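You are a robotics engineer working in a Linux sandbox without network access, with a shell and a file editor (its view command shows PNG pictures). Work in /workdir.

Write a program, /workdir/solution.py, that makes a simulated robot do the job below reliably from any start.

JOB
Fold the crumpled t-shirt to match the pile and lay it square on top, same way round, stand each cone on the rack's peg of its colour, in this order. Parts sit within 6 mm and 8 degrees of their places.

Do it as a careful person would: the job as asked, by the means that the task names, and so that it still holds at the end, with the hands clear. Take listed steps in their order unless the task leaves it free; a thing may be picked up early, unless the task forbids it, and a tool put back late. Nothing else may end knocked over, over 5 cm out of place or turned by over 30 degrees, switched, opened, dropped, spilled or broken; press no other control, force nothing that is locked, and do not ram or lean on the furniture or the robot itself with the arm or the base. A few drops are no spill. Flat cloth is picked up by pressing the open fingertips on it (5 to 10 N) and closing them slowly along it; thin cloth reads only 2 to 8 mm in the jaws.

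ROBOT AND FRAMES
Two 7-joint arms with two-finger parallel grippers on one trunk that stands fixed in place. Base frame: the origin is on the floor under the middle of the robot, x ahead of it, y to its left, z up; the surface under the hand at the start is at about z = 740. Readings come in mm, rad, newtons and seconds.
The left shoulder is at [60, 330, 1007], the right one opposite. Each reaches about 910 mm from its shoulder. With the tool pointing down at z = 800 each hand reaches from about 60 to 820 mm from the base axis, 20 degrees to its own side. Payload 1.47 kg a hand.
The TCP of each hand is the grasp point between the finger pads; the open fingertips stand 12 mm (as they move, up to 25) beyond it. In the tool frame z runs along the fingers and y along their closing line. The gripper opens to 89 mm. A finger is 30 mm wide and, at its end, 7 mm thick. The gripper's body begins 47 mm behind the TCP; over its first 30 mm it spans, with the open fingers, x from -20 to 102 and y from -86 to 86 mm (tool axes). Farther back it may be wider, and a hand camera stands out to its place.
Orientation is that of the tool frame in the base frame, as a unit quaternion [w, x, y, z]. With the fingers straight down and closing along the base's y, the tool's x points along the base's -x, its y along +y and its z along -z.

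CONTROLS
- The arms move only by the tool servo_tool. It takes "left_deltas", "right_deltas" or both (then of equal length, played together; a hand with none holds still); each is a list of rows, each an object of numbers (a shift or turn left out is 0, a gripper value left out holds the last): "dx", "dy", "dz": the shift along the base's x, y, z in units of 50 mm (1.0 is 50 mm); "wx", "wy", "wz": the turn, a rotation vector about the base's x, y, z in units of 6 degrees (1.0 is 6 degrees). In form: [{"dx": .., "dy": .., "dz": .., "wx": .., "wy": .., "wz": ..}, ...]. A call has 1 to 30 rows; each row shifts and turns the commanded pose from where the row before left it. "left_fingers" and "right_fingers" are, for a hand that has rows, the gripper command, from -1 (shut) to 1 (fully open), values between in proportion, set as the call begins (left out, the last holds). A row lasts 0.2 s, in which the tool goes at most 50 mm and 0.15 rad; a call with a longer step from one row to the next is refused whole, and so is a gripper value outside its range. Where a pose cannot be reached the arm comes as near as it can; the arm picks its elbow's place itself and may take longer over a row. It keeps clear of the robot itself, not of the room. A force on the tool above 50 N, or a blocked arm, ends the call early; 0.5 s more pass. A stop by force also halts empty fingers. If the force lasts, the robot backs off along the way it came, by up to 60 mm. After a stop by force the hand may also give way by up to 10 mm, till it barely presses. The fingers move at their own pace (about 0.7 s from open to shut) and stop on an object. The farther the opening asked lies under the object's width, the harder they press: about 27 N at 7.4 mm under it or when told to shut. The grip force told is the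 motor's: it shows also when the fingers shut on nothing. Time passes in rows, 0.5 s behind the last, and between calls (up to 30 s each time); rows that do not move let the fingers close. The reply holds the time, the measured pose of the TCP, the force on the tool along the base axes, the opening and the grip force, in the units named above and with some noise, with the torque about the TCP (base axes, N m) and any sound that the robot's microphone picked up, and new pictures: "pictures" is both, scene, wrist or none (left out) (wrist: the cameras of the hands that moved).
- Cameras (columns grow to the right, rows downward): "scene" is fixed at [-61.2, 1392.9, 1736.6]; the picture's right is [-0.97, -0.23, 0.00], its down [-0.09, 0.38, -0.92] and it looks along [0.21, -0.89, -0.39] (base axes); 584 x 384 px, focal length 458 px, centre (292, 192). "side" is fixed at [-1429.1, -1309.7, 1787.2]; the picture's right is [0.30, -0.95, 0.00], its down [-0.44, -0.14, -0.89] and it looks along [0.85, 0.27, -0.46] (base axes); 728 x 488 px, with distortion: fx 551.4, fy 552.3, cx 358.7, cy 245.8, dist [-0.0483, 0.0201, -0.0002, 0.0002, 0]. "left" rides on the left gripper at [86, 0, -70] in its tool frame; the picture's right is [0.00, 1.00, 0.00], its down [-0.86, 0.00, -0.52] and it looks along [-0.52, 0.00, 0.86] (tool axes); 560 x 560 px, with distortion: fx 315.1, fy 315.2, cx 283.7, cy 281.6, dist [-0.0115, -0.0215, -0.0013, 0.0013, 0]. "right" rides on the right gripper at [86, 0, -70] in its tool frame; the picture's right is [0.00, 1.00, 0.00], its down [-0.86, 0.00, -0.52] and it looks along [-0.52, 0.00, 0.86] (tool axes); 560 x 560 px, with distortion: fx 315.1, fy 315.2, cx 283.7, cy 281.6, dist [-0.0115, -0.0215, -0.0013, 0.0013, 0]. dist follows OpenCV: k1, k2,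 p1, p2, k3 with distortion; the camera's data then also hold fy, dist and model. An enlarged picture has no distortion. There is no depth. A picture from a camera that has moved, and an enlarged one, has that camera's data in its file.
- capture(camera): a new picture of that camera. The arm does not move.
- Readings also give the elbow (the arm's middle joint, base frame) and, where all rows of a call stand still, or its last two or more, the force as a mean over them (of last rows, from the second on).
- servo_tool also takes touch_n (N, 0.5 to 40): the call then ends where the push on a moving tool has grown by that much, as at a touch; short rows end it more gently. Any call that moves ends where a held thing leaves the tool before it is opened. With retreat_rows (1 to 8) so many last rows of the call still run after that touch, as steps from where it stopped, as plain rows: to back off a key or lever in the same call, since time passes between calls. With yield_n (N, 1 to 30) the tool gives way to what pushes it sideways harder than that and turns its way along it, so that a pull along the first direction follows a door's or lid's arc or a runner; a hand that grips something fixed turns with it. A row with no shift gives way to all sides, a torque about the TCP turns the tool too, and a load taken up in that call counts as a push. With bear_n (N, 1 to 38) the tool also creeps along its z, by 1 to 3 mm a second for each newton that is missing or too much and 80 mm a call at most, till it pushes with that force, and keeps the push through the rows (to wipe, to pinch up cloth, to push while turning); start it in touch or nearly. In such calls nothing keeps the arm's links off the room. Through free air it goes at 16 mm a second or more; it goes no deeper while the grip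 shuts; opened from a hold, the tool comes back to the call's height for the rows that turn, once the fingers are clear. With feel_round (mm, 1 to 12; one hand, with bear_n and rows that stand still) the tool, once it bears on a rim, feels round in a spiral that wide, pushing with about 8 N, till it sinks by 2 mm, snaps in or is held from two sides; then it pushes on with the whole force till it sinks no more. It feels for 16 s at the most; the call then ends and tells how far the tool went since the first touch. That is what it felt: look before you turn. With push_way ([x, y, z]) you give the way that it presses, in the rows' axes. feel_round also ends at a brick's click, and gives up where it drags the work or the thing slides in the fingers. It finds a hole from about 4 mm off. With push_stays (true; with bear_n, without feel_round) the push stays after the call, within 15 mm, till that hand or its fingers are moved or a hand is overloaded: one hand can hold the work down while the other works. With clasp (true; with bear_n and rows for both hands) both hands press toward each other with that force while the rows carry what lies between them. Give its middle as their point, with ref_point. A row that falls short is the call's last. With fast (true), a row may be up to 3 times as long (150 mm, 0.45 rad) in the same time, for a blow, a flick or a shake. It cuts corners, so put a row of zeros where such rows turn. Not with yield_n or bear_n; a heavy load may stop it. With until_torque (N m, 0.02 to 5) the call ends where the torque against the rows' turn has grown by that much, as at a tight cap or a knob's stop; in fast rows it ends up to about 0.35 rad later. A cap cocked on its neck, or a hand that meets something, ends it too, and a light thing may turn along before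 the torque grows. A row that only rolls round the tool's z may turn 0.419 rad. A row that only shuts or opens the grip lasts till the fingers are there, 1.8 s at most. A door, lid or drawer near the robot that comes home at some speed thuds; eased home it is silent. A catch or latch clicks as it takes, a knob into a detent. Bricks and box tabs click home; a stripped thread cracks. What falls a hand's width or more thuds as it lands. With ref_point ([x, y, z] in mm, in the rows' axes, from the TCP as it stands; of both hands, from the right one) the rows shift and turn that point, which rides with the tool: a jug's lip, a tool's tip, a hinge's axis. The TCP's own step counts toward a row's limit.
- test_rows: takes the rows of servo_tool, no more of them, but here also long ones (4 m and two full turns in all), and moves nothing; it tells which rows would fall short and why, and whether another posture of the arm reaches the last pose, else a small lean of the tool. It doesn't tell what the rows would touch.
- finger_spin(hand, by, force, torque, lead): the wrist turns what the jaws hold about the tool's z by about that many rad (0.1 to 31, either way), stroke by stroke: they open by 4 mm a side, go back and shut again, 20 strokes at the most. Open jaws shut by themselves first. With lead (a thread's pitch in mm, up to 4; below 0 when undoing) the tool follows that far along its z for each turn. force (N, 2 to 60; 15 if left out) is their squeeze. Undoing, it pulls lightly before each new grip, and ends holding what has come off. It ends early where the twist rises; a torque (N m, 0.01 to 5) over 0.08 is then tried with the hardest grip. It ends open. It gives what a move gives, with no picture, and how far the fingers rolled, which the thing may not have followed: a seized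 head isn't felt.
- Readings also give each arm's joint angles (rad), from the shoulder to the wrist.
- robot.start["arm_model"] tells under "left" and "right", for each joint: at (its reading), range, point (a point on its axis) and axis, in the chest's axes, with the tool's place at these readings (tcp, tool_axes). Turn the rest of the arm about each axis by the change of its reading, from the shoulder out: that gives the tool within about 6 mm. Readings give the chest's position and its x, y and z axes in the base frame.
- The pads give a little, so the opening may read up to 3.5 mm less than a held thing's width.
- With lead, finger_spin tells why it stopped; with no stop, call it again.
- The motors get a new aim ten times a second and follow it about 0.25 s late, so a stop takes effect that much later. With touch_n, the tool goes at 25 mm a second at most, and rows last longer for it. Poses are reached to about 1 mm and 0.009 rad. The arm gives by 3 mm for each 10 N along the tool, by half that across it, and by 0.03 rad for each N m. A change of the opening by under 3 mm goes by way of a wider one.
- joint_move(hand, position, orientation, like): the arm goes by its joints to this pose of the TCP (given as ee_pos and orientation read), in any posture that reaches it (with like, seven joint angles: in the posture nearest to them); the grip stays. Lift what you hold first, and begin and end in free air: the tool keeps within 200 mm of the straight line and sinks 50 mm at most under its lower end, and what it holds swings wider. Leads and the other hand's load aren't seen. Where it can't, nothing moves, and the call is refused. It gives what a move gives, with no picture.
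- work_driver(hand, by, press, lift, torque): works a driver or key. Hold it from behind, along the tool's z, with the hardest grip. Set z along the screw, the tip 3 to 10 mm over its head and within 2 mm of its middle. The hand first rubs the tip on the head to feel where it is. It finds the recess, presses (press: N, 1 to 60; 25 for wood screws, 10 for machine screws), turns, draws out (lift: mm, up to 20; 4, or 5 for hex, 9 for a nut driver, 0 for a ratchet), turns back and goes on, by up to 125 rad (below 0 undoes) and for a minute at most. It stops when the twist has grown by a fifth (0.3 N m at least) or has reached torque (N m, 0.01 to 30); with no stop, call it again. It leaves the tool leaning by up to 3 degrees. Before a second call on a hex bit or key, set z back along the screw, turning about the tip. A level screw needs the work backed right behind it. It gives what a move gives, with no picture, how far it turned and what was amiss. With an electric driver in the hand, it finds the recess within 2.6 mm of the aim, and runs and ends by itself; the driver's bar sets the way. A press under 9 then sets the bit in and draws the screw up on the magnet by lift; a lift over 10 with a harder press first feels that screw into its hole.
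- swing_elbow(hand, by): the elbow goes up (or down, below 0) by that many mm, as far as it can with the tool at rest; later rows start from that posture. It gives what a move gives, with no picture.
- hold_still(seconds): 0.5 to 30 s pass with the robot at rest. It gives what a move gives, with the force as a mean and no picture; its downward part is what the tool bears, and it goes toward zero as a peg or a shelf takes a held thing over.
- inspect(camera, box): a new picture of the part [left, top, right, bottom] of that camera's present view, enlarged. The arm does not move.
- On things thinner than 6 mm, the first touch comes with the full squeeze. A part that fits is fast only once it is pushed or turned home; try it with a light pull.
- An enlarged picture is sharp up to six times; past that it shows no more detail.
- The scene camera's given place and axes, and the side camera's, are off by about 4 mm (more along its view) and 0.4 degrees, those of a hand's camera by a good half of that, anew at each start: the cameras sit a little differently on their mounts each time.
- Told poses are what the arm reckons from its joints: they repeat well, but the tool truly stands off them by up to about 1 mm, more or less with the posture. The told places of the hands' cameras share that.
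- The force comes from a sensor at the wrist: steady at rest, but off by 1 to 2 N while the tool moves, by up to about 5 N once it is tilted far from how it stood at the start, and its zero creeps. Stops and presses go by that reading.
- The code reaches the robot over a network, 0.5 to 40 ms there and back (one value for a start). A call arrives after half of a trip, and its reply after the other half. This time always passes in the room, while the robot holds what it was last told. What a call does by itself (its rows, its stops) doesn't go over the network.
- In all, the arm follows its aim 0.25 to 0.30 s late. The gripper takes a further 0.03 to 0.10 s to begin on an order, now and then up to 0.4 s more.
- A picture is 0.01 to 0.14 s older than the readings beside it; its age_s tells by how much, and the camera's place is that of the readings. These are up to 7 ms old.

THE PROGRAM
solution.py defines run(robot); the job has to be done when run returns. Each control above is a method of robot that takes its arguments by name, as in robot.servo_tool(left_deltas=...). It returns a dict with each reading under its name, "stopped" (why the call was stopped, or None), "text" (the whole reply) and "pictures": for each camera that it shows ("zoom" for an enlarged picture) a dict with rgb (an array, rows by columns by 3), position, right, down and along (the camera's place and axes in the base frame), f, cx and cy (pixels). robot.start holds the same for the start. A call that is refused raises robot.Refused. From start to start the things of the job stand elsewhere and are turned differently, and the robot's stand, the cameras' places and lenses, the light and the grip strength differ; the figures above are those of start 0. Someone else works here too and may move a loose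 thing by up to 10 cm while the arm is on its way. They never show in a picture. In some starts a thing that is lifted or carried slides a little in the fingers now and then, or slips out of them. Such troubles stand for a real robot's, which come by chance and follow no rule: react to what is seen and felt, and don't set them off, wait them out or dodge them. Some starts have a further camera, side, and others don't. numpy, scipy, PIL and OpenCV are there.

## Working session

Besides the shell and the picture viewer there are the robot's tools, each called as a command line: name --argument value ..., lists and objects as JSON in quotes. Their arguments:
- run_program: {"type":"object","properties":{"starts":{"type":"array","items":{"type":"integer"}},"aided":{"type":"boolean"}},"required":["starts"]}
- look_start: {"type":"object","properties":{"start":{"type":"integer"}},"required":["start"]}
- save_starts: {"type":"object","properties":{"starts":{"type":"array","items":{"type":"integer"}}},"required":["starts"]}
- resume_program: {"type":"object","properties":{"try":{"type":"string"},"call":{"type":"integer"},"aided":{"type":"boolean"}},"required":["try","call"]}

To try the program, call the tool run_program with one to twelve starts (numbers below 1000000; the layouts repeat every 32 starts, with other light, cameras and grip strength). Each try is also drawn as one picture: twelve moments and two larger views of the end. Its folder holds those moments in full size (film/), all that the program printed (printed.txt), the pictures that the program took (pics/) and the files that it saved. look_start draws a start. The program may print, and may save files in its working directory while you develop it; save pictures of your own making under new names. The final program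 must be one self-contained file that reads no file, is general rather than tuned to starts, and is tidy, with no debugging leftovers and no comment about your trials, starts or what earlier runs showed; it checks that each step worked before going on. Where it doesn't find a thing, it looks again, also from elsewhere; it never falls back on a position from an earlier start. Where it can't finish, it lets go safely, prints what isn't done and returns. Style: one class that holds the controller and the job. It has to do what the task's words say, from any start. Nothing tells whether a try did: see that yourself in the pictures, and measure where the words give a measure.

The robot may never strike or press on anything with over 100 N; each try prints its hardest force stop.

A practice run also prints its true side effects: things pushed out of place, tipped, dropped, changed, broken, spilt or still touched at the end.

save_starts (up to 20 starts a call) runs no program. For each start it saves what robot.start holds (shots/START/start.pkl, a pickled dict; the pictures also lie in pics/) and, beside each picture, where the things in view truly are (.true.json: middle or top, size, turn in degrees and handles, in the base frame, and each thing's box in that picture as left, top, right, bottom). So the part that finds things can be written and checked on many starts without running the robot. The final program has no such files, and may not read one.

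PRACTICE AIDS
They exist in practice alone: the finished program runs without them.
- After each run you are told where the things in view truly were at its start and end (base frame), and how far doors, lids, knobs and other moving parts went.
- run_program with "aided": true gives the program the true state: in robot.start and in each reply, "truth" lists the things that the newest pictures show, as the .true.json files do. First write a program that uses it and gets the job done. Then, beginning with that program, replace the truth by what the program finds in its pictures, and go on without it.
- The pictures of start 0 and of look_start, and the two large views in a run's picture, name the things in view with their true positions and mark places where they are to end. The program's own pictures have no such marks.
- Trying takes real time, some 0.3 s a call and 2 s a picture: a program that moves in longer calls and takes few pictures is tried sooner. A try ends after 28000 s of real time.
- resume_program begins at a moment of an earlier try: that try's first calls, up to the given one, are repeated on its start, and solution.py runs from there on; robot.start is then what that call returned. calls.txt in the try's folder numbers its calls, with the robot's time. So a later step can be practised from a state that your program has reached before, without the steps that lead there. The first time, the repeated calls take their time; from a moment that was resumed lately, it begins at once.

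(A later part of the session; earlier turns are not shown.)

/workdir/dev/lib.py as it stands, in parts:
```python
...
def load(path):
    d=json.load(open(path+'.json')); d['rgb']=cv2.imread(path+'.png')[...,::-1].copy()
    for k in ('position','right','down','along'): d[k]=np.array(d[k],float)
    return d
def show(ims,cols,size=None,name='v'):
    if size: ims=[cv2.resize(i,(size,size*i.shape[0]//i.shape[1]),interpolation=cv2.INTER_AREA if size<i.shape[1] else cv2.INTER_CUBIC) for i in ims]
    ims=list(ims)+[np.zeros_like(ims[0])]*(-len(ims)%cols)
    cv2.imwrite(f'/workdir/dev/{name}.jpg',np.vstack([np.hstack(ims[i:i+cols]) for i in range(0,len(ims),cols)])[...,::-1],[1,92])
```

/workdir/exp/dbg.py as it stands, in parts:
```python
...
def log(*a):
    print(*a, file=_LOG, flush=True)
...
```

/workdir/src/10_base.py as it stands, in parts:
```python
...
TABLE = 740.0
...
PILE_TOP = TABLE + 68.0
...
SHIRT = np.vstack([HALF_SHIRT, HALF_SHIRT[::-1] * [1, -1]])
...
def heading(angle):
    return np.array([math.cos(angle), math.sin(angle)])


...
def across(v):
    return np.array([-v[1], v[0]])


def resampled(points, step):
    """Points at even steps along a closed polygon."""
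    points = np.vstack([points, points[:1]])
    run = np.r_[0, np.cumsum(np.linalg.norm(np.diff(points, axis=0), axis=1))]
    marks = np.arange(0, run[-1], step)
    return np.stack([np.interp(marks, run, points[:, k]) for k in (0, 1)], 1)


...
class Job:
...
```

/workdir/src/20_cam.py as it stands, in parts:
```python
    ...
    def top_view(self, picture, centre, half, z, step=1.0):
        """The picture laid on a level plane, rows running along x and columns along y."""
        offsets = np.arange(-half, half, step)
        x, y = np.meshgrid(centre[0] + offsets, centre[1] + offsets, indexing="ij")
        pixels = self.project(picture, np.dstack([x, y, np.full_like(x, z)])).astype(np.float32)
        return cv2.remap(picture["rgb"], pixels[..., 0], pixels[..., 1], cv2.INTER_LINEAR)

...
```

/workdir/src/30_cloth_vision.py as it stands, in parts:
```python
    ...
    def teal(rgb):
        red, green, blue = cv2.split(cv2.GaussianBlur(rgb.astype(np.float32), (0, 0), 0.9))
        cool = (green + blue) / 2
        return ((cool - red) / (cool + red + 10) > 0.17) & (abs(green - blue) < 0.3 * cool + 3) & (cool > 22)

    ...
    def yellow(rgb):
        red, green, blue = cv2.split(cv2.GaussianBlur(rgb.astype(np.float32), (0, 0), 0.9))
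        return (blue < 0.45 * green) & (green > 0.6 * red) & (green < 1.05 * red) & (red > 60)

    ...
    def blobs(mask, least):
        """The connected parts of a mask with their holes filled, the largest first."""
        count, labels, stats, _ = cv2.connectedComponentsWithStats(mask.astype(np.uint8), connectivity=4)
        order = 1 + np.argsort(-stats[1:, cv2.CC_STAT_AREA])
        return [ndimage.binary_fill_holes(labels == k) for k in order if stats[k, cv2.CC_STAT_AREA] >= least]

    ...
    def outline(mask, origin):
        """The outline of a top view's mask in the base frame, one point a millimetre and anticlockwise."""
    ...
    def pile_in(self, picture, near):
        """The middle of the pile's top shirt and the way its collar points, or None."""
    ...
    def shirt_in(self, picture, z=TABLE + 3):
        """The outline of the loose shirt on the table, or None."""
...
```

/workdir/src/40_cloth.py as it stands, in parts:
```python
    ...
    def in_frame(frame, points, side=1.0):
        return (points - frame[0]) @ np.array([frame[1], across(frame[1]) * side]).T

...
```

View /workdir/dev/v.jpg

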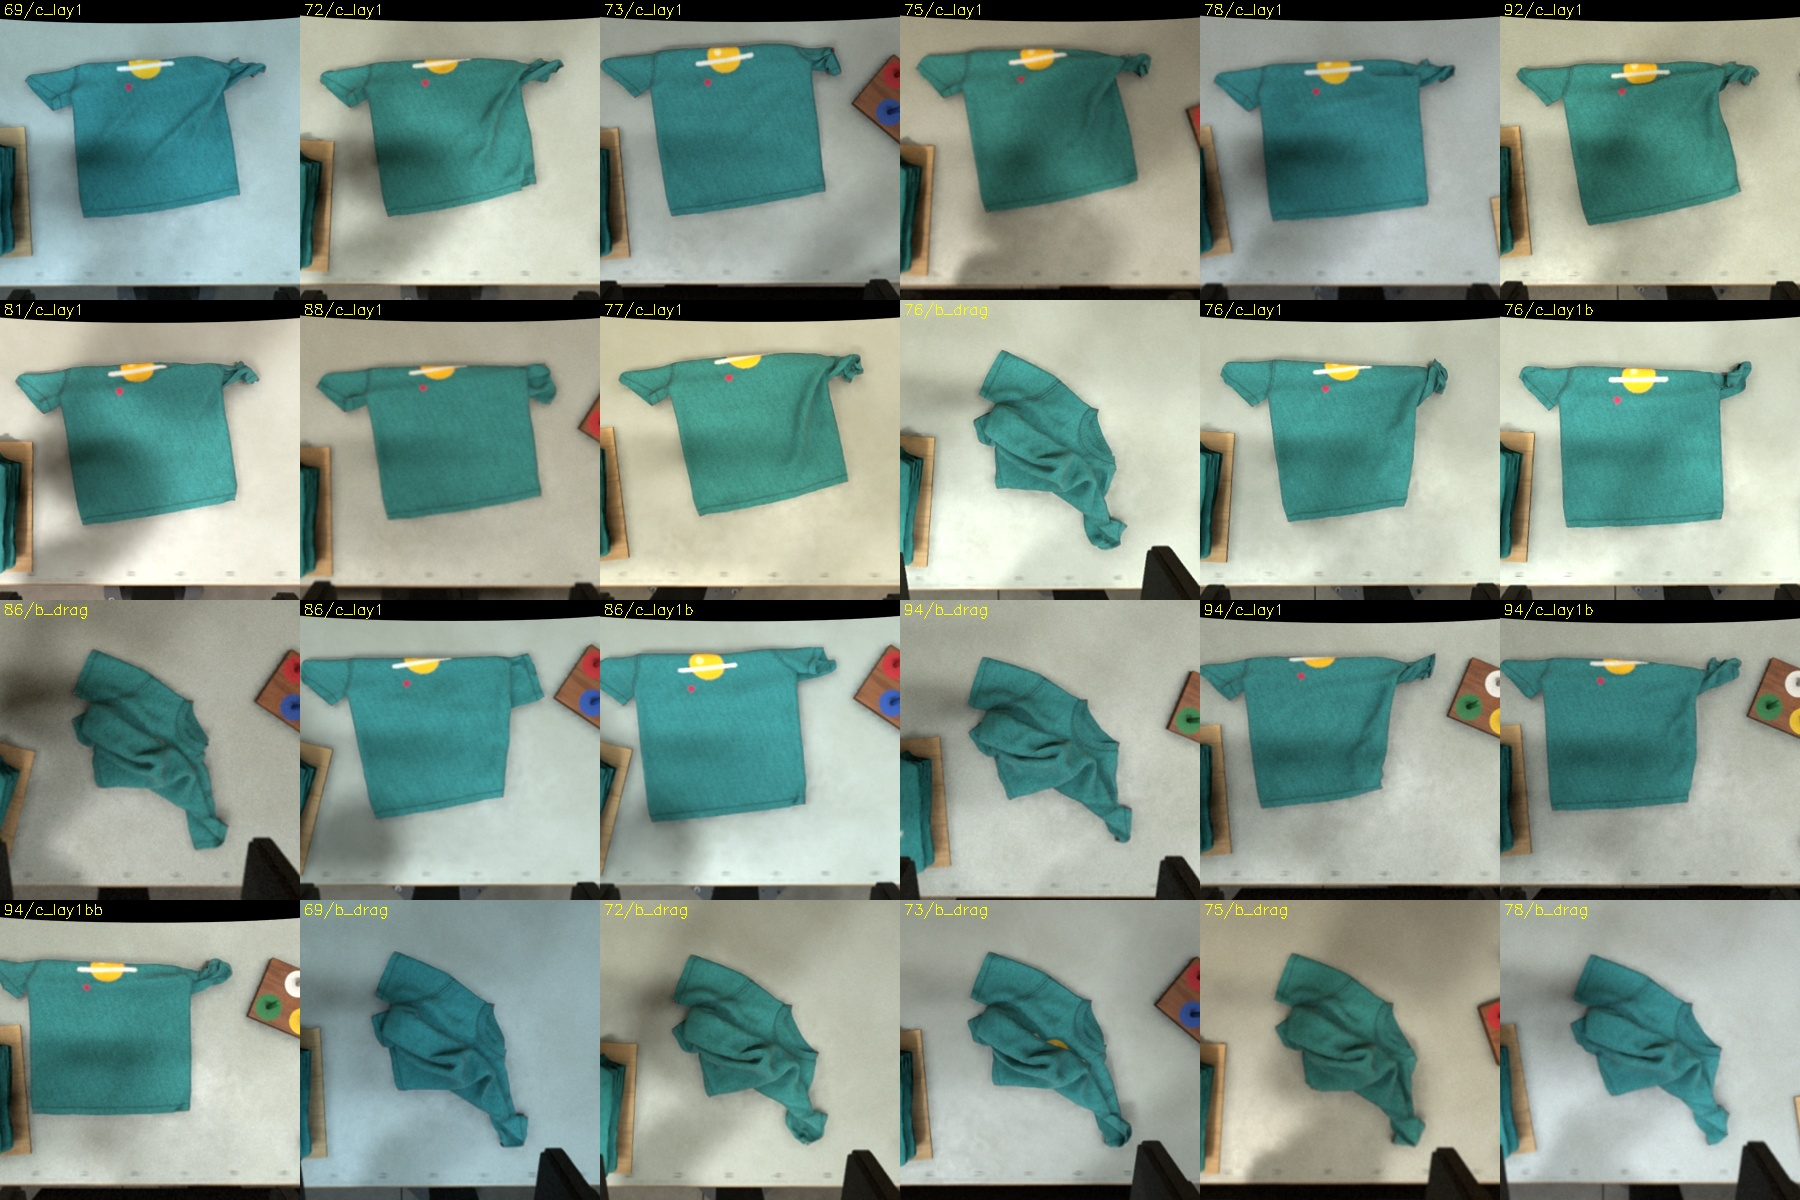

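```bash
cd /workdir && cat src/60_cones.py && cat exp/dbg.py build.sh
```

```text
    # ---- looking for the rack and the cones ----

    def corrected(self, picture, error=None):
        error = self.camera_error if error is None else error
        return {**picture, "position": picture["position"] + error @ np.array([picture["right"], picture["down"], picture["along"]])}

    def snap(self):
        return self.corrected(self.call("capture", camera="right")["pictures"]["right"])

    @staticmethod
    def view_pose(point, yaw, distance, slope=0.55):
        """The right hand's pose whose camera has a point at this distance, so far off the line of the fingers."""
        outward = unit(point[:2] - SHOULDER["right"][:2])
        for lean in np.arange(0.0, 0.9, 0.05):
            pose = np.array([*point, yaw, *outward * lean])
            pose[:3] -= tool_axes(pose) @ (CAMERA_MOUNT + distance * np.array([-math.sin(slope), 0.0, math.cos(slope)]))
            if stretch_of("right", pose) < 630.0:
                break
        return pose

    def view(self, point, yaw, distance, slope=0.55):
        self.travel({"right": self.view_pose(point, yaw, distance, slope)}, fingers={"right": FULL_OPEN}, rest=1)
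        return self.snap()

    def overviews(self):
        """Pictures of the right part of the table, one after the other from different places."""
        middle = self.pile[0][1] - 770
        for x, y in ((130, 0), (130, 220), (130, -220), (360, 0), (130, 480), (400, 300), (400, -250)):
            yield self.corrected(self.look_at(np.array([self.edge + x, middle + y]), hand="right", lean=0.5))

    def find_rack(self):
        for picture in self.overviews():
            self.rack = self.rack_in(picture, self.aim_of(picture))
            if self.rack is not None:
                return picture
        raise Trouble("the rack is nowhere to be seen")

    def calibrate(self):
        """Finds how the right hand's camera sits on its mount, from views of the rack from three sides."""
        point = np.array([*self.rack[:2], RACK_TOP])
        yaw = free_yaw("right", point)
        pictures = [self.view(point, yaw + turn, 280.0, slope) for turn, slope in ((-1.45, 0.55), (0.0, 0.1), (1.45, 0.55))]
        racks = [self.rack_in(picture, point[:2].round()) for picture in pictures]
        if any(rack is None or np.linalg.norm(rack[:2] - racks[0][:2]) > 16 for rack in racks):
            return False
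        best = self.settle(pictures, lambda picture, guess: self.disc_loops(self.corrected(picture, guess[3:]), guess[:3]),
                           [*np.mean(racks, axis=0)[:2], racks[1][2], 0.0, 0.0, 0.0], ((2.5, 2.0), (1.2, 1.0), (1.0, 0.5)))[0]
        self.rack, self.camera_error = best[:3], self.camera_error + best[3:]
        return True

    def find_cones(self, colours):
        """Looks from one place after another till cones of all these colours have been seen."""
        missing = set(colours)
        for picture in self.overviews():
            seen = self.cones_in(picture, missing)
            self.cones.update(seen)
            missing -= set(seen)
            if not missing:
                return
        raise Trouble("no %s cone is to be seen" % " and no ".join(sorted(missing)))

    def close_look(self, colour, yaw):
        """A near picture of a cone, which is looked for anew if it is not where it was seen last."""
        for turn in (0.0, 0.6, -0.6, 0.0):
            picture = self.view(middle_of(self.cones[colour]), yaw + turn, 270.0)
            seen = self.cones_in(picture, [colour]).get(colour)
            if seen is not None:
                self.cones[colour] = seen
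                if np.linalg.norm(self.project(picture, middle_of(seen)) - 280) < 110:
                    return picture
            elif turn:
                self.find_cones([colour])
        raise Trouble("the %s cone can't be made out" % colour)

    def measured(self, cone, pictures):
        """The cone as two pictures show it together, or None if they don't agree."""
        if cone.axis[2] < 0.7:
            fit = self.fit_lying(pictures[:1], cone.colour, middle_of(cone)[:2], bearing(cone.axis))
            later = self.sharpness(self.slopes(pictures[1], 3.0), self.cone_loop(pictures[1], *fit[:3]))
            return fit if later > 0.5 * fit.score else None
        top = cone.base + cone.axis * CONE_HEIGHT
        flats = []
        for picture in pictures:
            rays = [self.rays(picture, pixel) for pixel in self.holes_in(picture, top[:2].round(), 60)]
            if not rays:
                return None
            ray = max(rays, key=lambda ray: ray @ unit(top - picture["position"]))
            flats.append(np.eye(3) - np.outer(ray, ray))
        crossing = np.linalg.solve(sum(flats), sum(flat @ picture["position"] for flat, picture in zip(flats, pictures)))
        if np.linalg.norm(flats[0] @ (crossing - pictures[0]["position"])) > 3 or not -7 < crossing[2] - TABLE - CONE_HEIGHT < 23:
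            return None
        return self.fit_standing(pictures, cone.colour, crossing)

    # ---- handling the cones ----

    def awkwardness(self, pose, colour):
        """What speaks against a pose: other cones and pegs in the way, the robot's own body, a failed try."""
        axes = tool_axes(pose)
        fingers = [pose[:3] + axes @ [x, side * y, z] for x in (-10, 10) for side in (1, -1) for y, z in ((33, 15), (45, -20))]
        hand = [pose[:3] + axes @ [x, y, z] for x in (-12, 25, 60, 95) for y in (-62, -30, 0, 30, 62) for z in (-55, -85)]
        others = [cone.base + cone.axis * height for cone in self.cones.values() if cone.colour != colour for height in (10, 30, 50, 68)]
        others += [self.peg_base(other) + UP * 18 for other in PEGS if other != colour]
        cost = max(0.0, 40.0 - spatial.distance.cdist(fingers + hand, others).min())
        cost += 20.0 * max(0.0, abs(pose[3] - free_yaw("right", pose)) - 2.4)
        cost += 0.5 * max(0.0, 240.0 - np.linalg.norm((pose[:3] + axes @ CAMERA_MOUNT)[:2]))
        cost += 0.2 * max(0.0, 370.0 - np.linalg.norm((pose[:3] - axes[:, 2] * 247.0)[:2])) * np.linalg.norm(pose[4:])
        cost += 40.0 * sum(np.linalg.norm((pose - failed) * POSE_SCALE) < 40 for failed in self.blocked)
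        return cost + 1000.0 * (max(stretch_of("right", pose), stretch_of("right", shifted(pose, dz=125))) > 634.0)

    def standing_hold(self, cone, tilt):
        """How awkward the best pose for holding a standing cone is, and that pose."""
        poses = [holding(cone.base, cone.axis, np.array([*heading(angle), 0.0]), tilt) for angle in np.arange(-3.0, 3.01, 0.15)]
        return min(((self.awkwardness(pose, cone.colour) + 2 * abs(pose[3] + math.pi), pose) for pose in poses), key=FIRST)

    def hold_for(self, cone, goal):
        """How awkward it is to take a cone that is to stand at a goal, the pose for it and its tilt."""
        if cone.axis[2] < 0.7:
            poses = {tilt: holding(cone.base, cone.axis, -UP * np.sign(tilt), tilt) for tilt in (LYING_TILT, math.pi / 2, -math.pi / 2)}
            return min(((self.awkwardness(pose, cone.colour) + 4 * (tilt != LYING_TILT), pose, tilt) for tilt, pose in poses.items()), key=FIRST)
        for tilt in (0.0, 0.12, 0.24, 0.36, 0.48):
            cost, pose = self.standing_hold(cone, tilt)
            if cost + self.standing_hold(cone._replace(base=goal, axis=UP), tilt)[0] < 1000:
                break
        return cost, pose, tilt

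    def lower(self, pose, speed=25.0):
        """Moves the right hand gently to a pose and tells how far short of it a touch has stopped it."""
        self.move({"right": pose}, speed, touch_n=5)
        return np.linalg.norm(self.pose("right")[:3] - pose[:3])

    def reach(self, pose, speed=240.0, **options):
        """Takes the right hand to a pose high in the air, in another posture of the arm if need be."""
        if not self.move({"right": pose}, speed, **options)["stopped"] and np.linalg.norm((self.pose("right") - pose) * POSE_SCALE) > 8:
            self.unwind("right", pose)

    def carry_cone(self, colour, high, low=None):
        """Carries a cone to a high pose, then down to a low one, and checks that it is still held."""
        self.reach(high, 200.0)
        if low is not None and self.opening("right") > 16:
            self.move({"right": low}, 200.0)
        if self.opening("right") < 16:
            self.cones[colour] = Cone(colour, np.array([*self.tip("right")[:2], TABLE]), UP, 0.0)
            raise Trouble("the %s cone got away" % colour)

    def take_cone(self, colour, goal):
        """Takes a cone up and tells the tilt at which it is held."""
        for turn in (1.2, -1.0, 1.5):
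            yaw = self.hold_for(self.cones[colour], goal)[1][3]
            first = self.close_look(colour, np.clip(yaw - math.copysign(1.0, yaw + math.pi) * turn, -math.pi - 1.6, -math.pi + 1.6))
            pose = self.hold_for(self.cones[colour], goal)[1]
            self.reach(shifted(pose, dz=100 if self.cones[colour].axis[2] > 0.7 else 135), 300.0, fingers={"right": CONE_OPEN}, rest=1)
            cone = self.measured(self.cones[colour], [first, self.snap()])
            if cone is not None:
                break
        else:
            raise Trouble("the %s cone can't be made out" % colour)
        self.cones[colour] = cone
        _, pose, tilt = self.hold_for(cone, goal)
        above = shifted(pose, dz=85) if cone.axis[2] < 0.7 else shifted(pose, *cone.axis * 62)
        self.move({"right": [shifted(above, dz=self.pose("right")[2] - above[2]), above]})
        short = self.lower(pose)
        if short > 3:
            self.move({"right": shifted(self.pose("right"), dz=4 if short < 14 else 100)})
        if short >= 14:
            self.blocked.append(pose)
            raise Trouble("something is in the fingers' way at the %s cone" % colour)
        self.grip({"right": 44.0}, rows=2)
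        self.grip({"right": 0.0})
        self.move({"right": shifted(self.pose("right"), dz=25)}, 100.0)
        self.carry_cone(colour, shifted(self.pose("right"), dz=110))
        return tilt

    def release(self, cone):
        """Lowers the held cone till it stands or lies, lets go and draws back."""
        self.lower(shifted(self.pose("right"), dz=-40), 12.0)
        self.move({"right": shifted(self.pose("right"), dz=1.5)})
        self.grip({"right": CONE_OPEN - 8}, rows=3)
        pose = backed(self.pose("right"), 60)
        self.move({"right": [pose, shifted(pose, dz=70)]}, 150.0)
        self.cones[cone.colour] = cone

    def set_down(self, colour, spot, tilt):
        """Stands the held cone on a free spot of the table or, if it is held square across, lays it there."""
        cone, azimuth = Cone(colour, np.array([*spot, TABLE]), UP, 1.0), bearing(spot - SHOULDER["right"][:2])
        if abs(tilt) > LYING_TILT:
            cone = min((lying_cone(colour, spot, azimuth + turn) for turn in (1.0, 1.4, 1.8, 2.2, -1.0, -1.4, -1.8, -2.2)),
                       key=lambda cone: sum(self.awkwardness(holding(cone.base, cone.axis, -UP * np.sign(own), own), colour) for own in (tilt, LYING_TILT)))
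            pose = holding(cone.base, cone.axis, -UP * np.sign(tilt), tilt)
        elif tilt == LYING_TILT:
            pose = holding(cone.base, UP, np.array([*heading(azimuth / 2), 0.0]), tilt)
        else:
            pose = self.standing_hold(cone, tilt)[1]
        self.carry_cone(colour, shifted(pose, dz=125), shifted(pose, dz=24))
        self.release(cone)

    def lane_spot(self, colour):
        """A spot in the empty lane where a cone can be stood up, with room behind it for the hand."""
        others = np.array([middle_of(cone)[:2] for cone in self.cones.values() if cone.colour != colour] + list(self.pegs(self.rack).values()))
        spots = [np.array([max(self.edge + 200, x), self.far_lane + y]) for x in (540.0, 490.0) for y in (-90, -45, 0, 40)]
        return max(spots, key=lambda spot: min(170.0, spatial.distance.cdist([spot, spot - [150, 50]], others).min()) - 0.05 * abs(spot[1]))

    def parking_spot(self, picture, colour):
        """A free spot of the table to the right of the lane."""
        near = self.aim_of(picture) + [150.0, 0.0]
        pink, warm, bright = self.shades(self.top_view(picture, near, 420, TABLE, 4.0))
        free = ndimage.binary_closing((abs(pink) < 0.07) & (abs(warm) < 0.16) & (bright > -0.6))
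        spots = np.moveaxis(np.indices(free.shape), 0, -1) * 4.0 + near - 420
        room = np.minimum(4.0 * ndimage.distance_transform_edt(free), self.rack_gap(spots) - 10)
        for cone in self.cones.values():
            room = np.minimum(room, np.linalg.norm(spots - middle_of(cone)[:2], axis=-1) - (25 if cone.axis[2] > 0.7 else 45))
        allowed = ((spots[..., 0] > self.edge + 60) & (spots[..., 1] < self.lane - 345)
                   & (abs(np.linalg.norm(spots - SHOULDER["right"][:2], axis=-1) - 440) < 200))
        worth = np.minimum(room, 65.0) - 0.03 * np.linalg.norm(spots - self.cones[colour].base[:2], axis=-1) - 1000.0 * ~allowed
        return spots[np.unravel_index(worth.argmax(), worth.shape)]

    def take_upright(self, colour, goal):
        """Takes a cone so that it hangs plumb; one that lay or leant is first stood up in the lane."""
        for _ in range(4):
            tilt = self.take_cone(colour, goal)
            if self.cones[colour].axis[2] > 0.999:
                return tilt
            self.set_down(colour, self.lane_spot(colour), tilt)
        raise Trouble("the %s cone won't stand" % colour)

    def peg_base(self, colour):
        return np.array([*self.pegs(self.rack)[colour], RACK_TOP])

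    def stand_on_peg(self, colour):
        tilt = self.take_upright(colour, self.peg_base(colour))
        middle = np.array([*self.rack[:2], RACK_TOP])
        self.carry_cone(colour, self.view_pose(middle, free_yaw("right", middle), 310.0, 0.1))
        rack = self.rack_in(self.snap(), middle[:2].round())
        if rack is None:
            self.set_down(colour, self.lane_spot(colour), tilt)
            self.find_rack()
            raise Trouble("the rack has moved")
        self.rack = rack
        cone = Cone(colour, self.peg_base(colour), UP, 1.0)
        pose = self.standing_hold(cone, tilt)[1]
        self.carry_cone(colour, shifted(pose, dz=115), shifted(pose, dz=PEG_HEIGHT + 15))
        if self.lower(shifted(pose, dz=PEG_HEIGHT - 12), 12.0) > 4:
            self.grip({"right": 0.0}, rows=2, bear_n=8, feel_round=7, push_way=[0, 0, -1])
        here = self.pose("right")
        if here[2] > pose[2] + 12 and self.lower(shifted(here, dz=pose[2] + 10 - here[2])) > 14:
            self.carry_cone(colour, shifted(self.pose("right"), dz=90))
            self.set_down(colour, self.lane_spot(colour), tilt)
            raise Trouble("the %s cone missed its peg" % colour)
        self.release(cone)

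    def racked(self):
        """The colours of the cones that are seen standing on their pegs."""
        done = set()
        for turn in (0.0, 0.9, -0.9):
            middle = np.array([*self.rack[:2], RACK_TOP + 40])
            picture = self.view(middle, free_yaw("right", middle) + turn, 320.0, 0.5)
            rack = self.rack_in(picture, middle[:2].round())
            self.rack = self.rack if rack is None else rack
            done |= {colour for colour, top in self.tops_in(picture, middle[:2].round(), RACK_TOP)
                     if np.linalg.norm(top[:2] - self.peg_base(colour)[:2]) < 9}
            if len(done) == len(PEGS):
                break
        return done

    def work_through(self, colours, step):
        """Does a step for each of these cones, the handiest first; tells with which it didn't work."""
        waiting, failures = set(colours), collections.Counter()
        while waiting - {colour for colour in failures if failures[colour] > 3}:
            colour = min(sorted(waiting), key=lambda colour: 100 * failures[colour] + 6 * self.cones[colour].axis[2]
                         + self.hold_for(self.cones[colour], self.cones[colour].base)[0])
            try:
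                step(colour)
                waiting.remove(colour)
            except Trouble:
                failures[colour] += 1
        return waiting

    def clear_lane(self):
        """Stands the cones that the shirt would sweep over out of its way."""
        def park(colour):
            spot = self.parking_spot(next(self.overviews()), colour)
            self.set_down(colour, spot, self.take_upright(colour, np.array([*spot, TABLE])))

        self.work_through([colour for colour, cone in self.cones.items()
                           if max(cone.base[1], (cone.base + cone.axis * CONE_HEIGHT)[1]) > self.lane - 310], park)

    def rack_cones(self):
        """Stands every cone on its peg and tells the colours of those that are not there in the end."""
        waiting = set(PEGS)
        for _ in range(3):
            hopeless = self.work_through(waiting, self.stand_on_peg)
            waiting = set(PEGS) - self.racked()
            if waiting <= hopeless:
                break
        return waiting

import time as _time
_T0 = _time.time()
_LOG = open('log.txt', 'w')
def log(*a):
    print(*a, file=_LOG, flush=True)
_call = Job.call
def _dbg_call(self, control, **a):
    t = _time.time()
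    r = _call(self, control, **a)
    self.ncall = getattr(self, 'ncall', 0) + 1
    if control != 'test_rows':
        n = max([len(v) for k, v in a.items() if k.endswith('deltas')] + [0])
        s = '#%d %s%d t%.0f' % (self.ncall, control[:2], n, self.state['time'])
        for h in HANDS:
            if h + '_deltas' in a or a.get('hand') == h:
                p = self.pose(h)
                s += ' | %s %.0f,%.0f,%.0f y%.0f l%.0f,%.0f w%.1f F%.0f,%.0f,%.0f J%.1f,%.1f,%.1f' % (h[0].upper(), *p[:3], *np.degrees(p[3:]), self.opening(h), *self.state[h + '_ft_force'], *self.state[h + '_joint angles'][:3])
        extra = [l for l in r['text'].split('\n') if not l.startswith(('time', 'left_', 'right_', 'chest', 'left joints', 'right joints')) and 'it has an f' not in l]
        log(s, 'STOP ' + str(r['stopped'])[:90] if r['stopped'] else '', [e.replace(' hand out of reach, approached as far as the arm can', ' SHORT')[:100] for e in extra if not e.startswith(('stop', 'taken'))] or '')
    return r
Job.call = _dbg_call
def truth(j, name='teal t-shirt'):
    for t in j.state.get('truth', []):
        if t['name'] == name:
            return t
#!/bin/bash
# usage: build.sh exp/tail.py   (development build)  |  build.sh final
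cd /workdir
if [ "$1" = final ]; then cat src/*.py > solution.py; else cat src/[0-8]*.py exp/dbg.py "$@" > solution.py; fi
python3 -m py_compile solution.py && echo built; date
```

```bash
cd /workdir && cat dev/lib.py | head -40; ls runs/022_start69/pics | head -50 | tr '\n' ' '; grep -nE "ca0|^==|^pile" runs/022_start69/log.txt | cut -c1-150; cat /tmp/pre.py; cat dev/mock.py
```

```text
import glob,pickle,json,cv2,numpy as np,math,sys
sys.path.insert(0,'/workdir/dev')
exec(compile(''.join(open(f).read() for f in sorted(glob.glob('/workdir/src/[0-8]*.py'))),'src','exec'))
J=Job.__new__(Job)
def load(path):
    d=json.load(open(path+'.json')); d['rgb']=cv2.imread(path+'.png')[...,::-1].copy()
    for k in ('position','right','down','along'): d[k]=np.array(d[k],float)
    return d
def show(ims,cols,size=None,name='v'):
    if size: ims=[cv2.resize(i,(size,size*i.shape[0]//i.shape[1]),interpolation=cv2.INTER_AREA if size<i.shape[1] else cv2.INTER_CUBIC) for i in ims]
    ims=list(ims)+[np.zeros_like(ims[0])]*(-len(ims)%cols)
    cv2.imwrite(f'/workdir/dev/{name}.jpg',np.vstack([np.hstack(ims[i:i+cols]) for i in range(0,len(ims),cols)])[...,::-1],[1,92])
000_left.json 000_left.png 000_right.json 000_right.png 000_scene.json 000_scene.png 000_side.json 000_side.png 002_left.json 002_left.png 004_left.json 004_left.png 007_right.json 007_right.png 009_right.json 009_right.png 011_right.json 011_right.png 014_right.json 014_right.png 016_right.json 016_right.png 018_right.json 018_right.png 021_right.json 021_right.png 023_right.json 023_right.png 041_left.json 041_left.png 053_left.json 053_left.png 074_left.json 074_left.png 093_left.json 093_left.png 117_left.json 117_left.png 141_left.json 141_left.png 158_left.json 158_left.png 160_left.json 160_left.png 174_left.json 174_left.png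 176_left.json 176_left.png 2:#2 ca0 t3  
4:#4 ca0 t5  
6:#6 ca0 t7  
8:#8 ca0 t9  
10:#10 ca0 t11  
12:#12 ca0 t12  
14:#14 ca0 t15  
15:pile (array([476.425354 , 429.9453125]), array([0.99703591, 0.07693763])) 299.6 76.91606096888091 106.91606096888091 76.91606096888091
17:#16 ca0 t16  
19:#18 ca0 t18  
21:#20 ca0 t21  
36:#34 ca0 t41  
46:#44 ca0 t60  
47:== b_drag {'centre': [569.0, 70.0, 754.0], 'lies_open': 0.43, 'top_z': 799.0}
63:#60 ca0 t89  
64:== c_lay1 {'centre': [645.0, 72.0, 747.0], 'lies_open': 0.68, 'top_z': 781.0}
79:#75 ca0 t121  
80:== d_lay2 {'centre': [531.0, 71.0, 746.0], 'lies_open': 0.9, 'top_z': 774.0}
101:#95 ca0 t159  
102:== e_half {'centre': [522.0, 77.0, 750.0], 'lies_open': 0.53, 'top_z': 785.0}
123:#115 ca0 t200  
125:== f_sides {'centre': [527.0, 80.0, 750.0], 'lies_open': 0.46, 'top_z': 785.0}
140:#130 ca0 t230  
142:#132 ca0 t232  
143:== g_pack {'centre': [676.0, 87.0, 756.0], 'lies_open': 0.27, 'top_z': 785.0}
156:#144 ca0 t258  
157:== h_pile {'centre': [466.0, 429.0, 824.0], 'lies_open': 0.29, 'top_z': 845.0}
159:#146 ca0 t260  
160:== i_side 845.0
import pickle
def sv(self):
    self.pile=(np.array([494.,258]),np.array([1.,0])); self.edge=350.; self.lane=-86.; self.wide_lane=-50.; self.far_lane=-86.; self.heap=np.array([825.,309])
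Job.survey=sv; Job.clear_lane=lambda s:None
"""kinematic mock: python3 dev/mock.py RUN n1 n2 ... (captures of the hands return these recorded pictures in turn)"""
import sys,os,pickle,json,glob,math,numpy as np,cv2
from scipy.spatial.transform import Rotation as Rot
run=os.path.abspath(sys.argv[1]); seq=sys.argv[2:]
def load(name):
    path=f'{run}/pics/{name}'; d=json.load(open(path+'.json')); d['rgb']=cv2.imread(path+'.png')[...,::-1].copy()
    for k in ('position','right','down','along'): d[k]=np.array(d[k],float)
    return d
class Robot:
    class Refused(Exception): pass
    def __init__(s):
        n=int(run.split('start')[-1])%32
        s.start=pickle.load(open(f'/workdir/shots/{n}/start.pkl','rb'))
        s.start['truth']=sum([json.load(open(f))['things'] for f in glob.glob(f'/workdir/shots/{n}/pics/*.true.json')],[])
        s.st={k:v for k,v in s.start.items()}; s.yaw={h:sd*(s.st[h+'_joint angles'][6]+math.pi)+math.atan2(s.st[h+'_ee_pos'][1]-sd*330,s.st[h+'_ee_pos'][0]-60) for h,sd in(('left',1),('right',-1))}; s.yaw={h:round(v/2/math.pi)*2*math.pi for h,v in s.yaw.items()}; s.t=0
    def reply(s,pics={}):
        r=dict(s.st); r.update(stopped=None,text='',pictures=pics,time=s.t); return r
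    def servo_tool(s,pictures='none',fast=False,**a):
        for h,side in (('left',1),('right',-1)):
            rows=a.get(h+'_deltas')
            if not rows: continue
            assert len(rows)<=30
            p=np.array(s.st[h+'_ee_pos'],float); w,x,y,z=s.st[h+'_orientation']; R=Rot.from_quat([x,y,z,w])
            for r in rows:
                d=np.array([r.get(k,0) for k in('dx','dy','dz')])*50; v=np.radians(np.array([r.get(k,0) for k in('wx','wy','wz')])*6)
                assert np.linalg.norm(d)<=50.01*(3 if fast else 1) and np.linalg.norm(v)<=0.1501*(3 if fast else 1),r
                p+=d; R=Rot.from_rotvec(v)*R; s.yaw[h]+=v[2]
            s.t+=0.2*len(rows)
            x,y,z,w=R.as_quat(); s.st[h+'_ee_pos']=p.tolist(); s.st[h+'_orientation']=[w,x,y,z]
            az=math.atan2(p[1]-side*330,p[0]-60); s.st[h+'_joint angles']=[0,0,0,0,0,0,side*(s.yaw[h]-az)-math.pi]
            if abs(s.st[h+'_joint angles'][6])>3.1: print('YAW LIMIT',h,p,s.yaw[h])
            if h+'_fingers' in a: s.st[h+'_gripper_width']=max(2.5,(a[h+'_fingers']+1)*44.5)
        pics={}
        if pictures=='wrist': pics={h:load('001_'+h) for h in('left','right')}
        return s.reply(pics)
    def capture(s,camera):
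        if camera in('scene','side'): return s.reply({camera:load('000_scene')})
        n=seq.pop(0) if len(seq)>1 else seq[0]
        return s.reply({camera:load(n+'_left' if os.path.exists(f'{run}/pics/{n}_left.json') else n+'_right')})
    def joint_move(s,hand,position,orientation,like=None):
        s.st[hand+'_ee_pos']=position; s.st[hand+'_orientation']=orientation; return s.reply()
    def __getattr__(s,n): return lambda **a: s.reply()
os.makedirs('/tmp/mock',exist_ok=True); os.chdir('/tmp/mock')
g={}; exec(compile(open('/workdir/solution.py').read(),'/workdir/solution.py','exec'),g)
if os.environ.get('PRE'): exec(os.environ['PRE'],g)
g['run'](Robot())
```

```bash
cd /workdir && cat >> dev/lib.py <<'EOF'
import re,os
def stages(run):
    """{stage name: picture}, pile, edge, logged values"""
    files=sorted(f[:-5] for f in glob.glob(run+'/pics/*.json') if not os.path.basename(f).startswith('000') and 'true' not in f)
    k=-1; out={}; info={}
    for l in open(run+'/log.txt'):
        if re.match(r'#\d+ ca0',l): k+=1
        elif l.startswith('== ') and not l.startswith('== TROUBLE'):
            n=l.split()[1]; out[n]=load(files[k]); info[n]=l
            if n=='g_pack': out['pile_before']=load(files[k-1])
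        elif l.startswith(('pile ','frame ','pack ')):
            info[l.split()[0]]=[float(x) for x in re.findall(r'-?\d+\.?\d*(?:e-?\d+)?',l)]
    j=Job.__new__(Job); p=info['pile']; j.pile=(np.array(p[:2]),np.array(p[2:4])); j.edge,j.lane=p[4:6]
    return j,out,info
EOF
cat > /tmp/t.py <<'EOF'
exec(open('/workdir/dev/lib.py').read())
np.set_printoptions(precision=0,suppress=True,linewidth=200)
def motif(j,pic,o,z):
    c=o.mean(0).round(); top=j.top_view(pic,c,260,z); m=np.zeros(top.shape[:2],np.uint8); cv2.fillPoly(m,[(o-c+260)[:,::-1].astype(np.int32)],1)
    y=j.yellow(top)&(m>0); return y.sum(), (np.argwhere(y).mean(0)+c-260 if y.sum() else None)
for s in (69,72,73,75,78,86,92,81,94,76,88,77):
    j,P,I=stages(f'/workdir/runs/022_start{s}')
    f=(np.array(I['frame'][:2]),np.array(I['frame'][2:4]))
    o=j.shirt_in(P['d_lay2']); pat=resampled(SHIRT,6.0); pat=pat[(abs(pat[:,1])<158)&(abs(pat[:,0]-190)>25)]
    g=spatial.cKDTree(j.in_frame(f,o)).query(pat)[0]
    print(s,'misfit max %.0f n>8 %d'%(g.max(),(g>8).sum()),'print',motif(j,P['d_lay2'],o,743)[0],'tops',[re.findall(r"top_z': (\d+)",I[n])[0] for n in('d_lay2','e_half','f_sides','g_pack')], 'area %.0f'%cv2.contourArea(o.astype(np.float32)))
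    pk=I['pack']; pf=(np.array(pk[1:3]),np.array(pk[3:5]))
    j.pile=j.pile_in(P['pile_before'],j.pile[0].round())
    c=j.pile[0].round(); top=j.top_view(P['pile_before'],c,260,PILE_TOP); po=j.outline(j.blobs(j.teal(top)|j.yellow(top),20000)[0],c-260)
    pm=motif(j,P['pile_before'],po,PILE_TOP); pfl=j.in_frame(j.pile,po)
    o=j.shirt_in(P['g_pack'],TABLE+14); n,m=motif(j,P['g_pack'],o,TABLE+36); fl=j.in_frame(pf,o)
    top=j.top_view(P['h_pile'],c,260,PILE_TOP+14); ho=j.outline(j.blobs(j.teal(top)|j.yellow(top),20000)[0],c-260); hf=j.in_frame(j.pile,ho)
    n2,m2=motif(j,P['h_pile'],ho,PILE_TOP+36)
    print('   pile print',pm[0],j.in_frame(j.pile,pm[1]),pfl.min(0),pfl.max(0),'| pack',n,j.in_frame(pf,m),fl.min(0),fl.max(0),'fill %.2f'%(cv2.contourArea(o.astype(np.float32))/np.prod(np.ptp(fl,axis=0))),'| on pile',n2,j.in_frame(j.pile,m2),hf.min(0),hf.max(0), j.shirt_in(P['h_pile']) is None)
EOF
python3 /tmp/t.py
```

```text
69 misfit max 10 n>8 7 print 0 tops ['774', '785', '785', '785'] area 135809
   pile print 1722 [-23.   3.] [-107.  -89.] [107.  89.] | pack 1700 [-3.  9.] [-117.  -91.] [125.  96.] fill 0.84 | on pile 1836 [-12.  12.] [-122. -100.] [123.  97.] True
72 misfit max 13 n>8 31 print 0 tops ['771', '782', '780', '780'] area 137306
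   pile print 2004 [-24.   4.] [-107.  -88.] [107.  88.] | pack 1790 [-7. -1.] [-115.  -98.] [122. 107.] fill 0.79 | on pile 2037 [-14.   9.] [-121.  -88.] [121. 111.] True
73 misfit max 22 n>8 26 print 0 tops ['771', '798', '794', '802'] area 129739
   pile print 2013 [-24.   4.] [-106.  -88.] [106.  88.] | pack 1448 [6. 5.] [-105. -118.] [109. 125.] fill 0.85 | on pile 1666 [-10.   4.] [-109. -121.] [128. 114.] True
75 misfit max 7 n>8 0 print 0 tops ['772', '785', '784', '787'] area 134036
   pile print 1990 [-24.   5.] [-106.  -86.] [106.  86.] | pack 1831 [-12.  -3.] [-109.  -91.] [118.  91.] fill 0.89 | on pile 1906 [-15. -11.] [-112.  -97.] [113.  90.] True
78 misfit max 12 n>8 34 print 0 tops ['777', '781', '781', '780'] area 134952
   pile print 1711 [-24.   4.] [-106.  -88.] [106.  88.] | pack 1632 [1. 2.] [-117.  -89.] [127. 108.] fill 0.81 | on pile 1675 [-14.  -1.] [-129.  -96.] [121. 106.] True
86 misfit max 14 n>8 26 print 0 tops ['768', '775', '776', '785'] area 137115
   pile print 1857 [-23.   2.] [-106.  -87.] [106.  87.] | pack 1450 [-11.  11.] [-117. -102.] [124. 104.] fill 0.86 | on pile 1752 [-20.   5.] [-115. -108.] [114. 109.] True
92 misfit max 18 n>8 20 print 0 tops ['771', '783', '783', '800'] area 131641
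   pile print 2016 [-24.   4.] [-107.  -88.] [107.  88.] | pack 1743 [-15.   6.] [-120. -102.] [125. 101.] fill 0.89 | on pile 1621 [-26.  -4.] [-130. -111.] [113. 116.] True
81 misfit max 10 n>8 3 print 0 tops ['775', '781', '778', '799'] area 136592
   pile print 1945 [-24.   2.] [-106.  -88.] [106.  88.] | pack 1420 [-13.  -2.] [-106. -105.] [108. 101.] fill 0.84 | on pile 1620 [-24.   1.] [-111. -105.] [117. 114.] True
94 misfit max 11 n>8 3 print 0 tops ['773', '783', '783', '778'] area 135275
   pile print 1879 [-24.   4.] [-107.  -88.] [107.  88.] | pack 2021 [-7.  6.] [-120.  -90.] [129.  93.] fill 0.86 | on pile 2086 [-16.   7.] [-122.  -95.] [117.  94.] True
76 misfit max 10 n>8 3 print 0 tops ['772', '779', '781', '786'] area 136011
   pile print 1939 [-24.   4.] [-107.  -88.] [107.  88.] | pack 1906 [-12.  -1.] [-111.  -90.] [118.  89.] fill 0.90 | on pile 2014 [-30.   4.] [-125.  -93.] [103. 102.] True
88 misfit max 7 n>8 0 print 0 tops ['767', '780', '778', '783'] area 131683
   pile print 1954 [-24.   4.] [-106.  -87.] [106.  87.] | pack 1651 [-15.   5.] [-111. -102.] [117. 103.] fill 0.87 | on pile 1792 [-18.   4.] [-110. -102.] [108. 111.] True
77 misfit max 17 n>8 36 print 0 tops ['770', '775', '776', '794'] area 136751
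   pile print 2065 [-24.   3.] [-106.  -88.] [106.  88.] | pack 1546 [ 2. -7.] [-105. -117.] [107. 118.] fill 0.84 | on pile 1816 [-6. -8.] [-107. -109.] [131. 120.] True
```

```bash
cd /workdir && python3 - <<'EOF'
import json,glob
for f in sorted(glob.glob('shots/8/pics/*.true.json'))[:4]:
    for t in json.load(open(f))['things']:
        if 't-shirt' in t['name']: print(f[-22:],json.dumps(t)[:420])
EOF
cat > /tmp/t.py <<'EOF'
exec(open('/workdir/dev/lib.py').read())
ims=[]
for s,c,a in ((72,(457,350),-2),(88,(494,257.5),1),(75,(350,471),-3)):
    j,P,I=stages(f'/workdir/runs/022_start{s}')
    fr=(np.array(c,float),heading(math.radians(a)))
    for n,z in (('pile_before',803),('h_pile',820)):
        print(P[n]['position'])
        top=j.top_view(P[n],np.array(c),150,z,0.5).copy()
        for p in fr[0]+resampled(np.array([[-114.5,-94.5],[-114.5,94.5],[114.5,94.5],[114.5,-94.5]]),6)@np.array([fr[1],across(fr[1])]):
            cv2.circle(top,tuple(((p-c+150)*2)[::-1].astype(int).tolist()),1,(255,0,0))
        ims.append(top[::-1,::-1])
show(ims[0::2]+ims[1::2],3)
EOF
python3 /tmp/t.py
```

```text
ics/000_left.true.json {"name": "teal t-shirt", "centre": [753.0, 407.0, 772.0], "corners": [[649.0, 450.0, 744.0], [810.0, 293.0, 748.0], [855.0, 370.0, 742.0], [675.0, 500.0, 743.0]], "top_z": 851.0, "own_corners": [[674.0, 396.0, 741.0], [746.0, 410.0, 741.0], [810.0, 312.0, 741.0], [693.0, 479.0, 741.0]], "lies_open": 0.21, "neck": [838.0, 391.0, 745.0], "box": [379, 320, 529, 437]}
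ics/000_left.true.json {"name": "folded teal t-shirt", "centre": [457.0, 350.0, 798.0], "size": [189.0, 229.0, 21.0], "yaw": -92.0, "tilt": 0, "foot_top_z": [787.0, 808.0], "box": [392, 68, 601, 296]}
ics/000_left.true.json {"name": "folded teal t-shirt", "centre": [460.0, 342.0, 777.0], "size": [189.0, 229.0, 21.0], "yaw": -91.0, "tilt": 0, "foot_top_z": [764.0, 789.0], "box": [384, 69, 481, 269]}
ics/000_left.true.json {"name": "folded teal t-shirt", "centre": [461.0, 350.0, 756.0], "size": [189.0, 229.0, 21.0], "yaw": -94.0, "tilt": 0, "foot_top_z": [746.0, 767.0], "box": [382, 147, 420, 262]}
ics/000_left.true.json {"name": "t-shirt board", "centre": [461.0, 349.0, 743.0], "size": [220.0, 260.0, 6.0], "yaw": -92.0, "tilt": 0, "foot_top_z": [740.0, 746.0], "box": [361, 49, 601, 290]}
cs/000_right.true.json {"name": "teal t-shirt", "centre": [753.0, 407.0, 772.0], "corners": [[649.0, 450.0, 744.0], [810.0, 293.0, 748.0], [855.0, 370.0, 742.0], [675.0, 500.0, 743.0]], "top_z": 851.0, "own_corners": [[674.0, 396.0, 741.0], [746.0, 410.0, 741.0], [810.0, 312.0, 741.0], [693.0, 479.0, 741.0]], "lies_open": 0.21, "neck": [838.0, 391.0, 745.0]}
cs/000_right.true.json {"name": "folded teal t-shirt", "centre": [457.0, 350.0, 798.0], "size": [189.0, 229.0, 21.0], "yaw": -92.0, "tilt": 0, "foot_top_z": [787.0, 808.0]}
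cs/000_right.true.json {"name": "folded teal t-shirt", "centre": [460.0, 342.0, 777.0], "size": [189.0, 229.0, 21.0], "yaw": -91.0, "tilt": 0, "foot_top_z": [764.0, 789.0]}
cs/000_right.true.json {"name": "folded teal t-shirt", "centre": [461.0, 350.0, 756.0], "size": [189.0, 229.0, 21.0], "yaw": -94.0, "tilt": 0, "foot_top_z": [746.0, 767.0]}
cs/000_right.true.json {"name": "t-shirt board", "centre": [461.0, 349.0, 743.0], "size": [220.0, 260.0, 6.0], "yaw": -92.0, "tilt": 0, "foot_top_z": [740.0, 746.0]}
cs/000_scene.true.json {"name": "teal t-shirt", "centre": [753.0, 407.0, 772.0], "corners": [[649.0, 450.0, 744.0], [810.0, 293.0, 748.0], [855.0, 370.0, 742.0], [675.0, 500.0, 743.0]], "top_z": 851.0, "own_corners": [[674.0, 396.0, 741.0], [746.0, 410.0, 741.0], [810.0, 312.0, 741.0], [693.0, 479.0, 741.0]], "lies_open": 0.21, "neck": [838.0, 391.0, 745.0], "box": [129, 277, 170, 327]}
cs/000_scene.true.json {"name": "folded teal t-shirt", "centre": [457.0, 350.0, 798.0], "size": [189.0, 229.0, 21.0], "yaw": -92.0, "tilt": 0, "foot_top_z": [787.0, 808.0], "box": [180, 286, 240, 339]}
cs/000_scene.true.json {"name": "folded teal t-shirt", "centre": [460.0, 342.0, 777.0], "size": [189.0, 229.0, 21.0], "yaw": -91.0, "tilt": 0, "foot_top_z": [764.0, 789.0], "box": [182, 304, 241, 339]}
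cs/000_scene.true.json {"name": "folded teal t-shirt", "centre": [461.0, 350.0, 756.0], "size": [189.0, 229.0, 21.0], "yaw": -94.0, "tilt": 0, "foot_top_z": [746.0, 767.0], "box": [181, 311, 240, 343]}
cs/000_scene.true.json {"name": "t-shirt board", "centre": [461.0, 349.0, 743.0], "size": [220.0, 260.0, 6.0], "yaw": -92.0, "tilt": 0, "foot_top_z": [740.0, 746.0], "box": [171, 285, 248, 353]}
ics/000_side.true.json {"name": "teal t-shirt", "centre": [753.0, 407.0, 772.0], "corners": [[649.0, 450.0, 744.0], [810.0, 293.0, 748.0], [855.0, 370.0, 742.0], [675.0, 500.0, 743.0]], "top_z": 851.0, "own_corners": [[674.0, 396.0, 741.0], [746.0, 410.0, 741.0], [810.0, 312.0, 741.0], [693.0, 479.0, 741.0]], "lies_open": 0.21, "neck": [838.0, 391.0, 745.0], "box": [152, 186, 198, 211]}
ics/000_side.true.json {"name": "folded teal t-shirt", "centre": [457.0, 350.0, 798.0], "size": [189.0, 229.0, 21.0], "yaw": -92.0, "tilt": 0, "foot_top_z": [787.0, 808.0], "box": [113, 207, 171, 227]}
ics/000_side.true.json {"name": "folded teal t-shirt", "centre": [460.0, 342.0, 777.0], "size": [189.0, 229.0, 21.0], "yaw": -91.0, "tilt": 0, "foot_top_z": [764.0, 789.0], "box": [116, 215, 173, 232]}
ics/000_side.true.json {"name": "folded teal t-shirt", "centre": [461.0, 350.0, 756.0], "size": [189.0, 229.0, 21.0], "yaw": -94.0, "tilt": 0, "foot_top_z": [746.0, 767.0], "box": [117, 219, 174, 235]}
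ics/000_side.true.json {"name": "t-shirt board", "centre": [461.0, 349.0, 743.0], "size": [220.0, 260.0, 6.0], "yaw": -92.0, "tilt": 0, "foot_top_z": [740.0, 746.0], "box": [108, 218, 179, 240]}
[ 452.9  349.  1278.5]
[ 452.2  348.8 1280.1]
[ 495.8  256.3 1277.7]
[ 495.5  254.8 1279. ]
[ 345.9  470.8 1279.4]
[ 343.8  471.6 1281. ]
```

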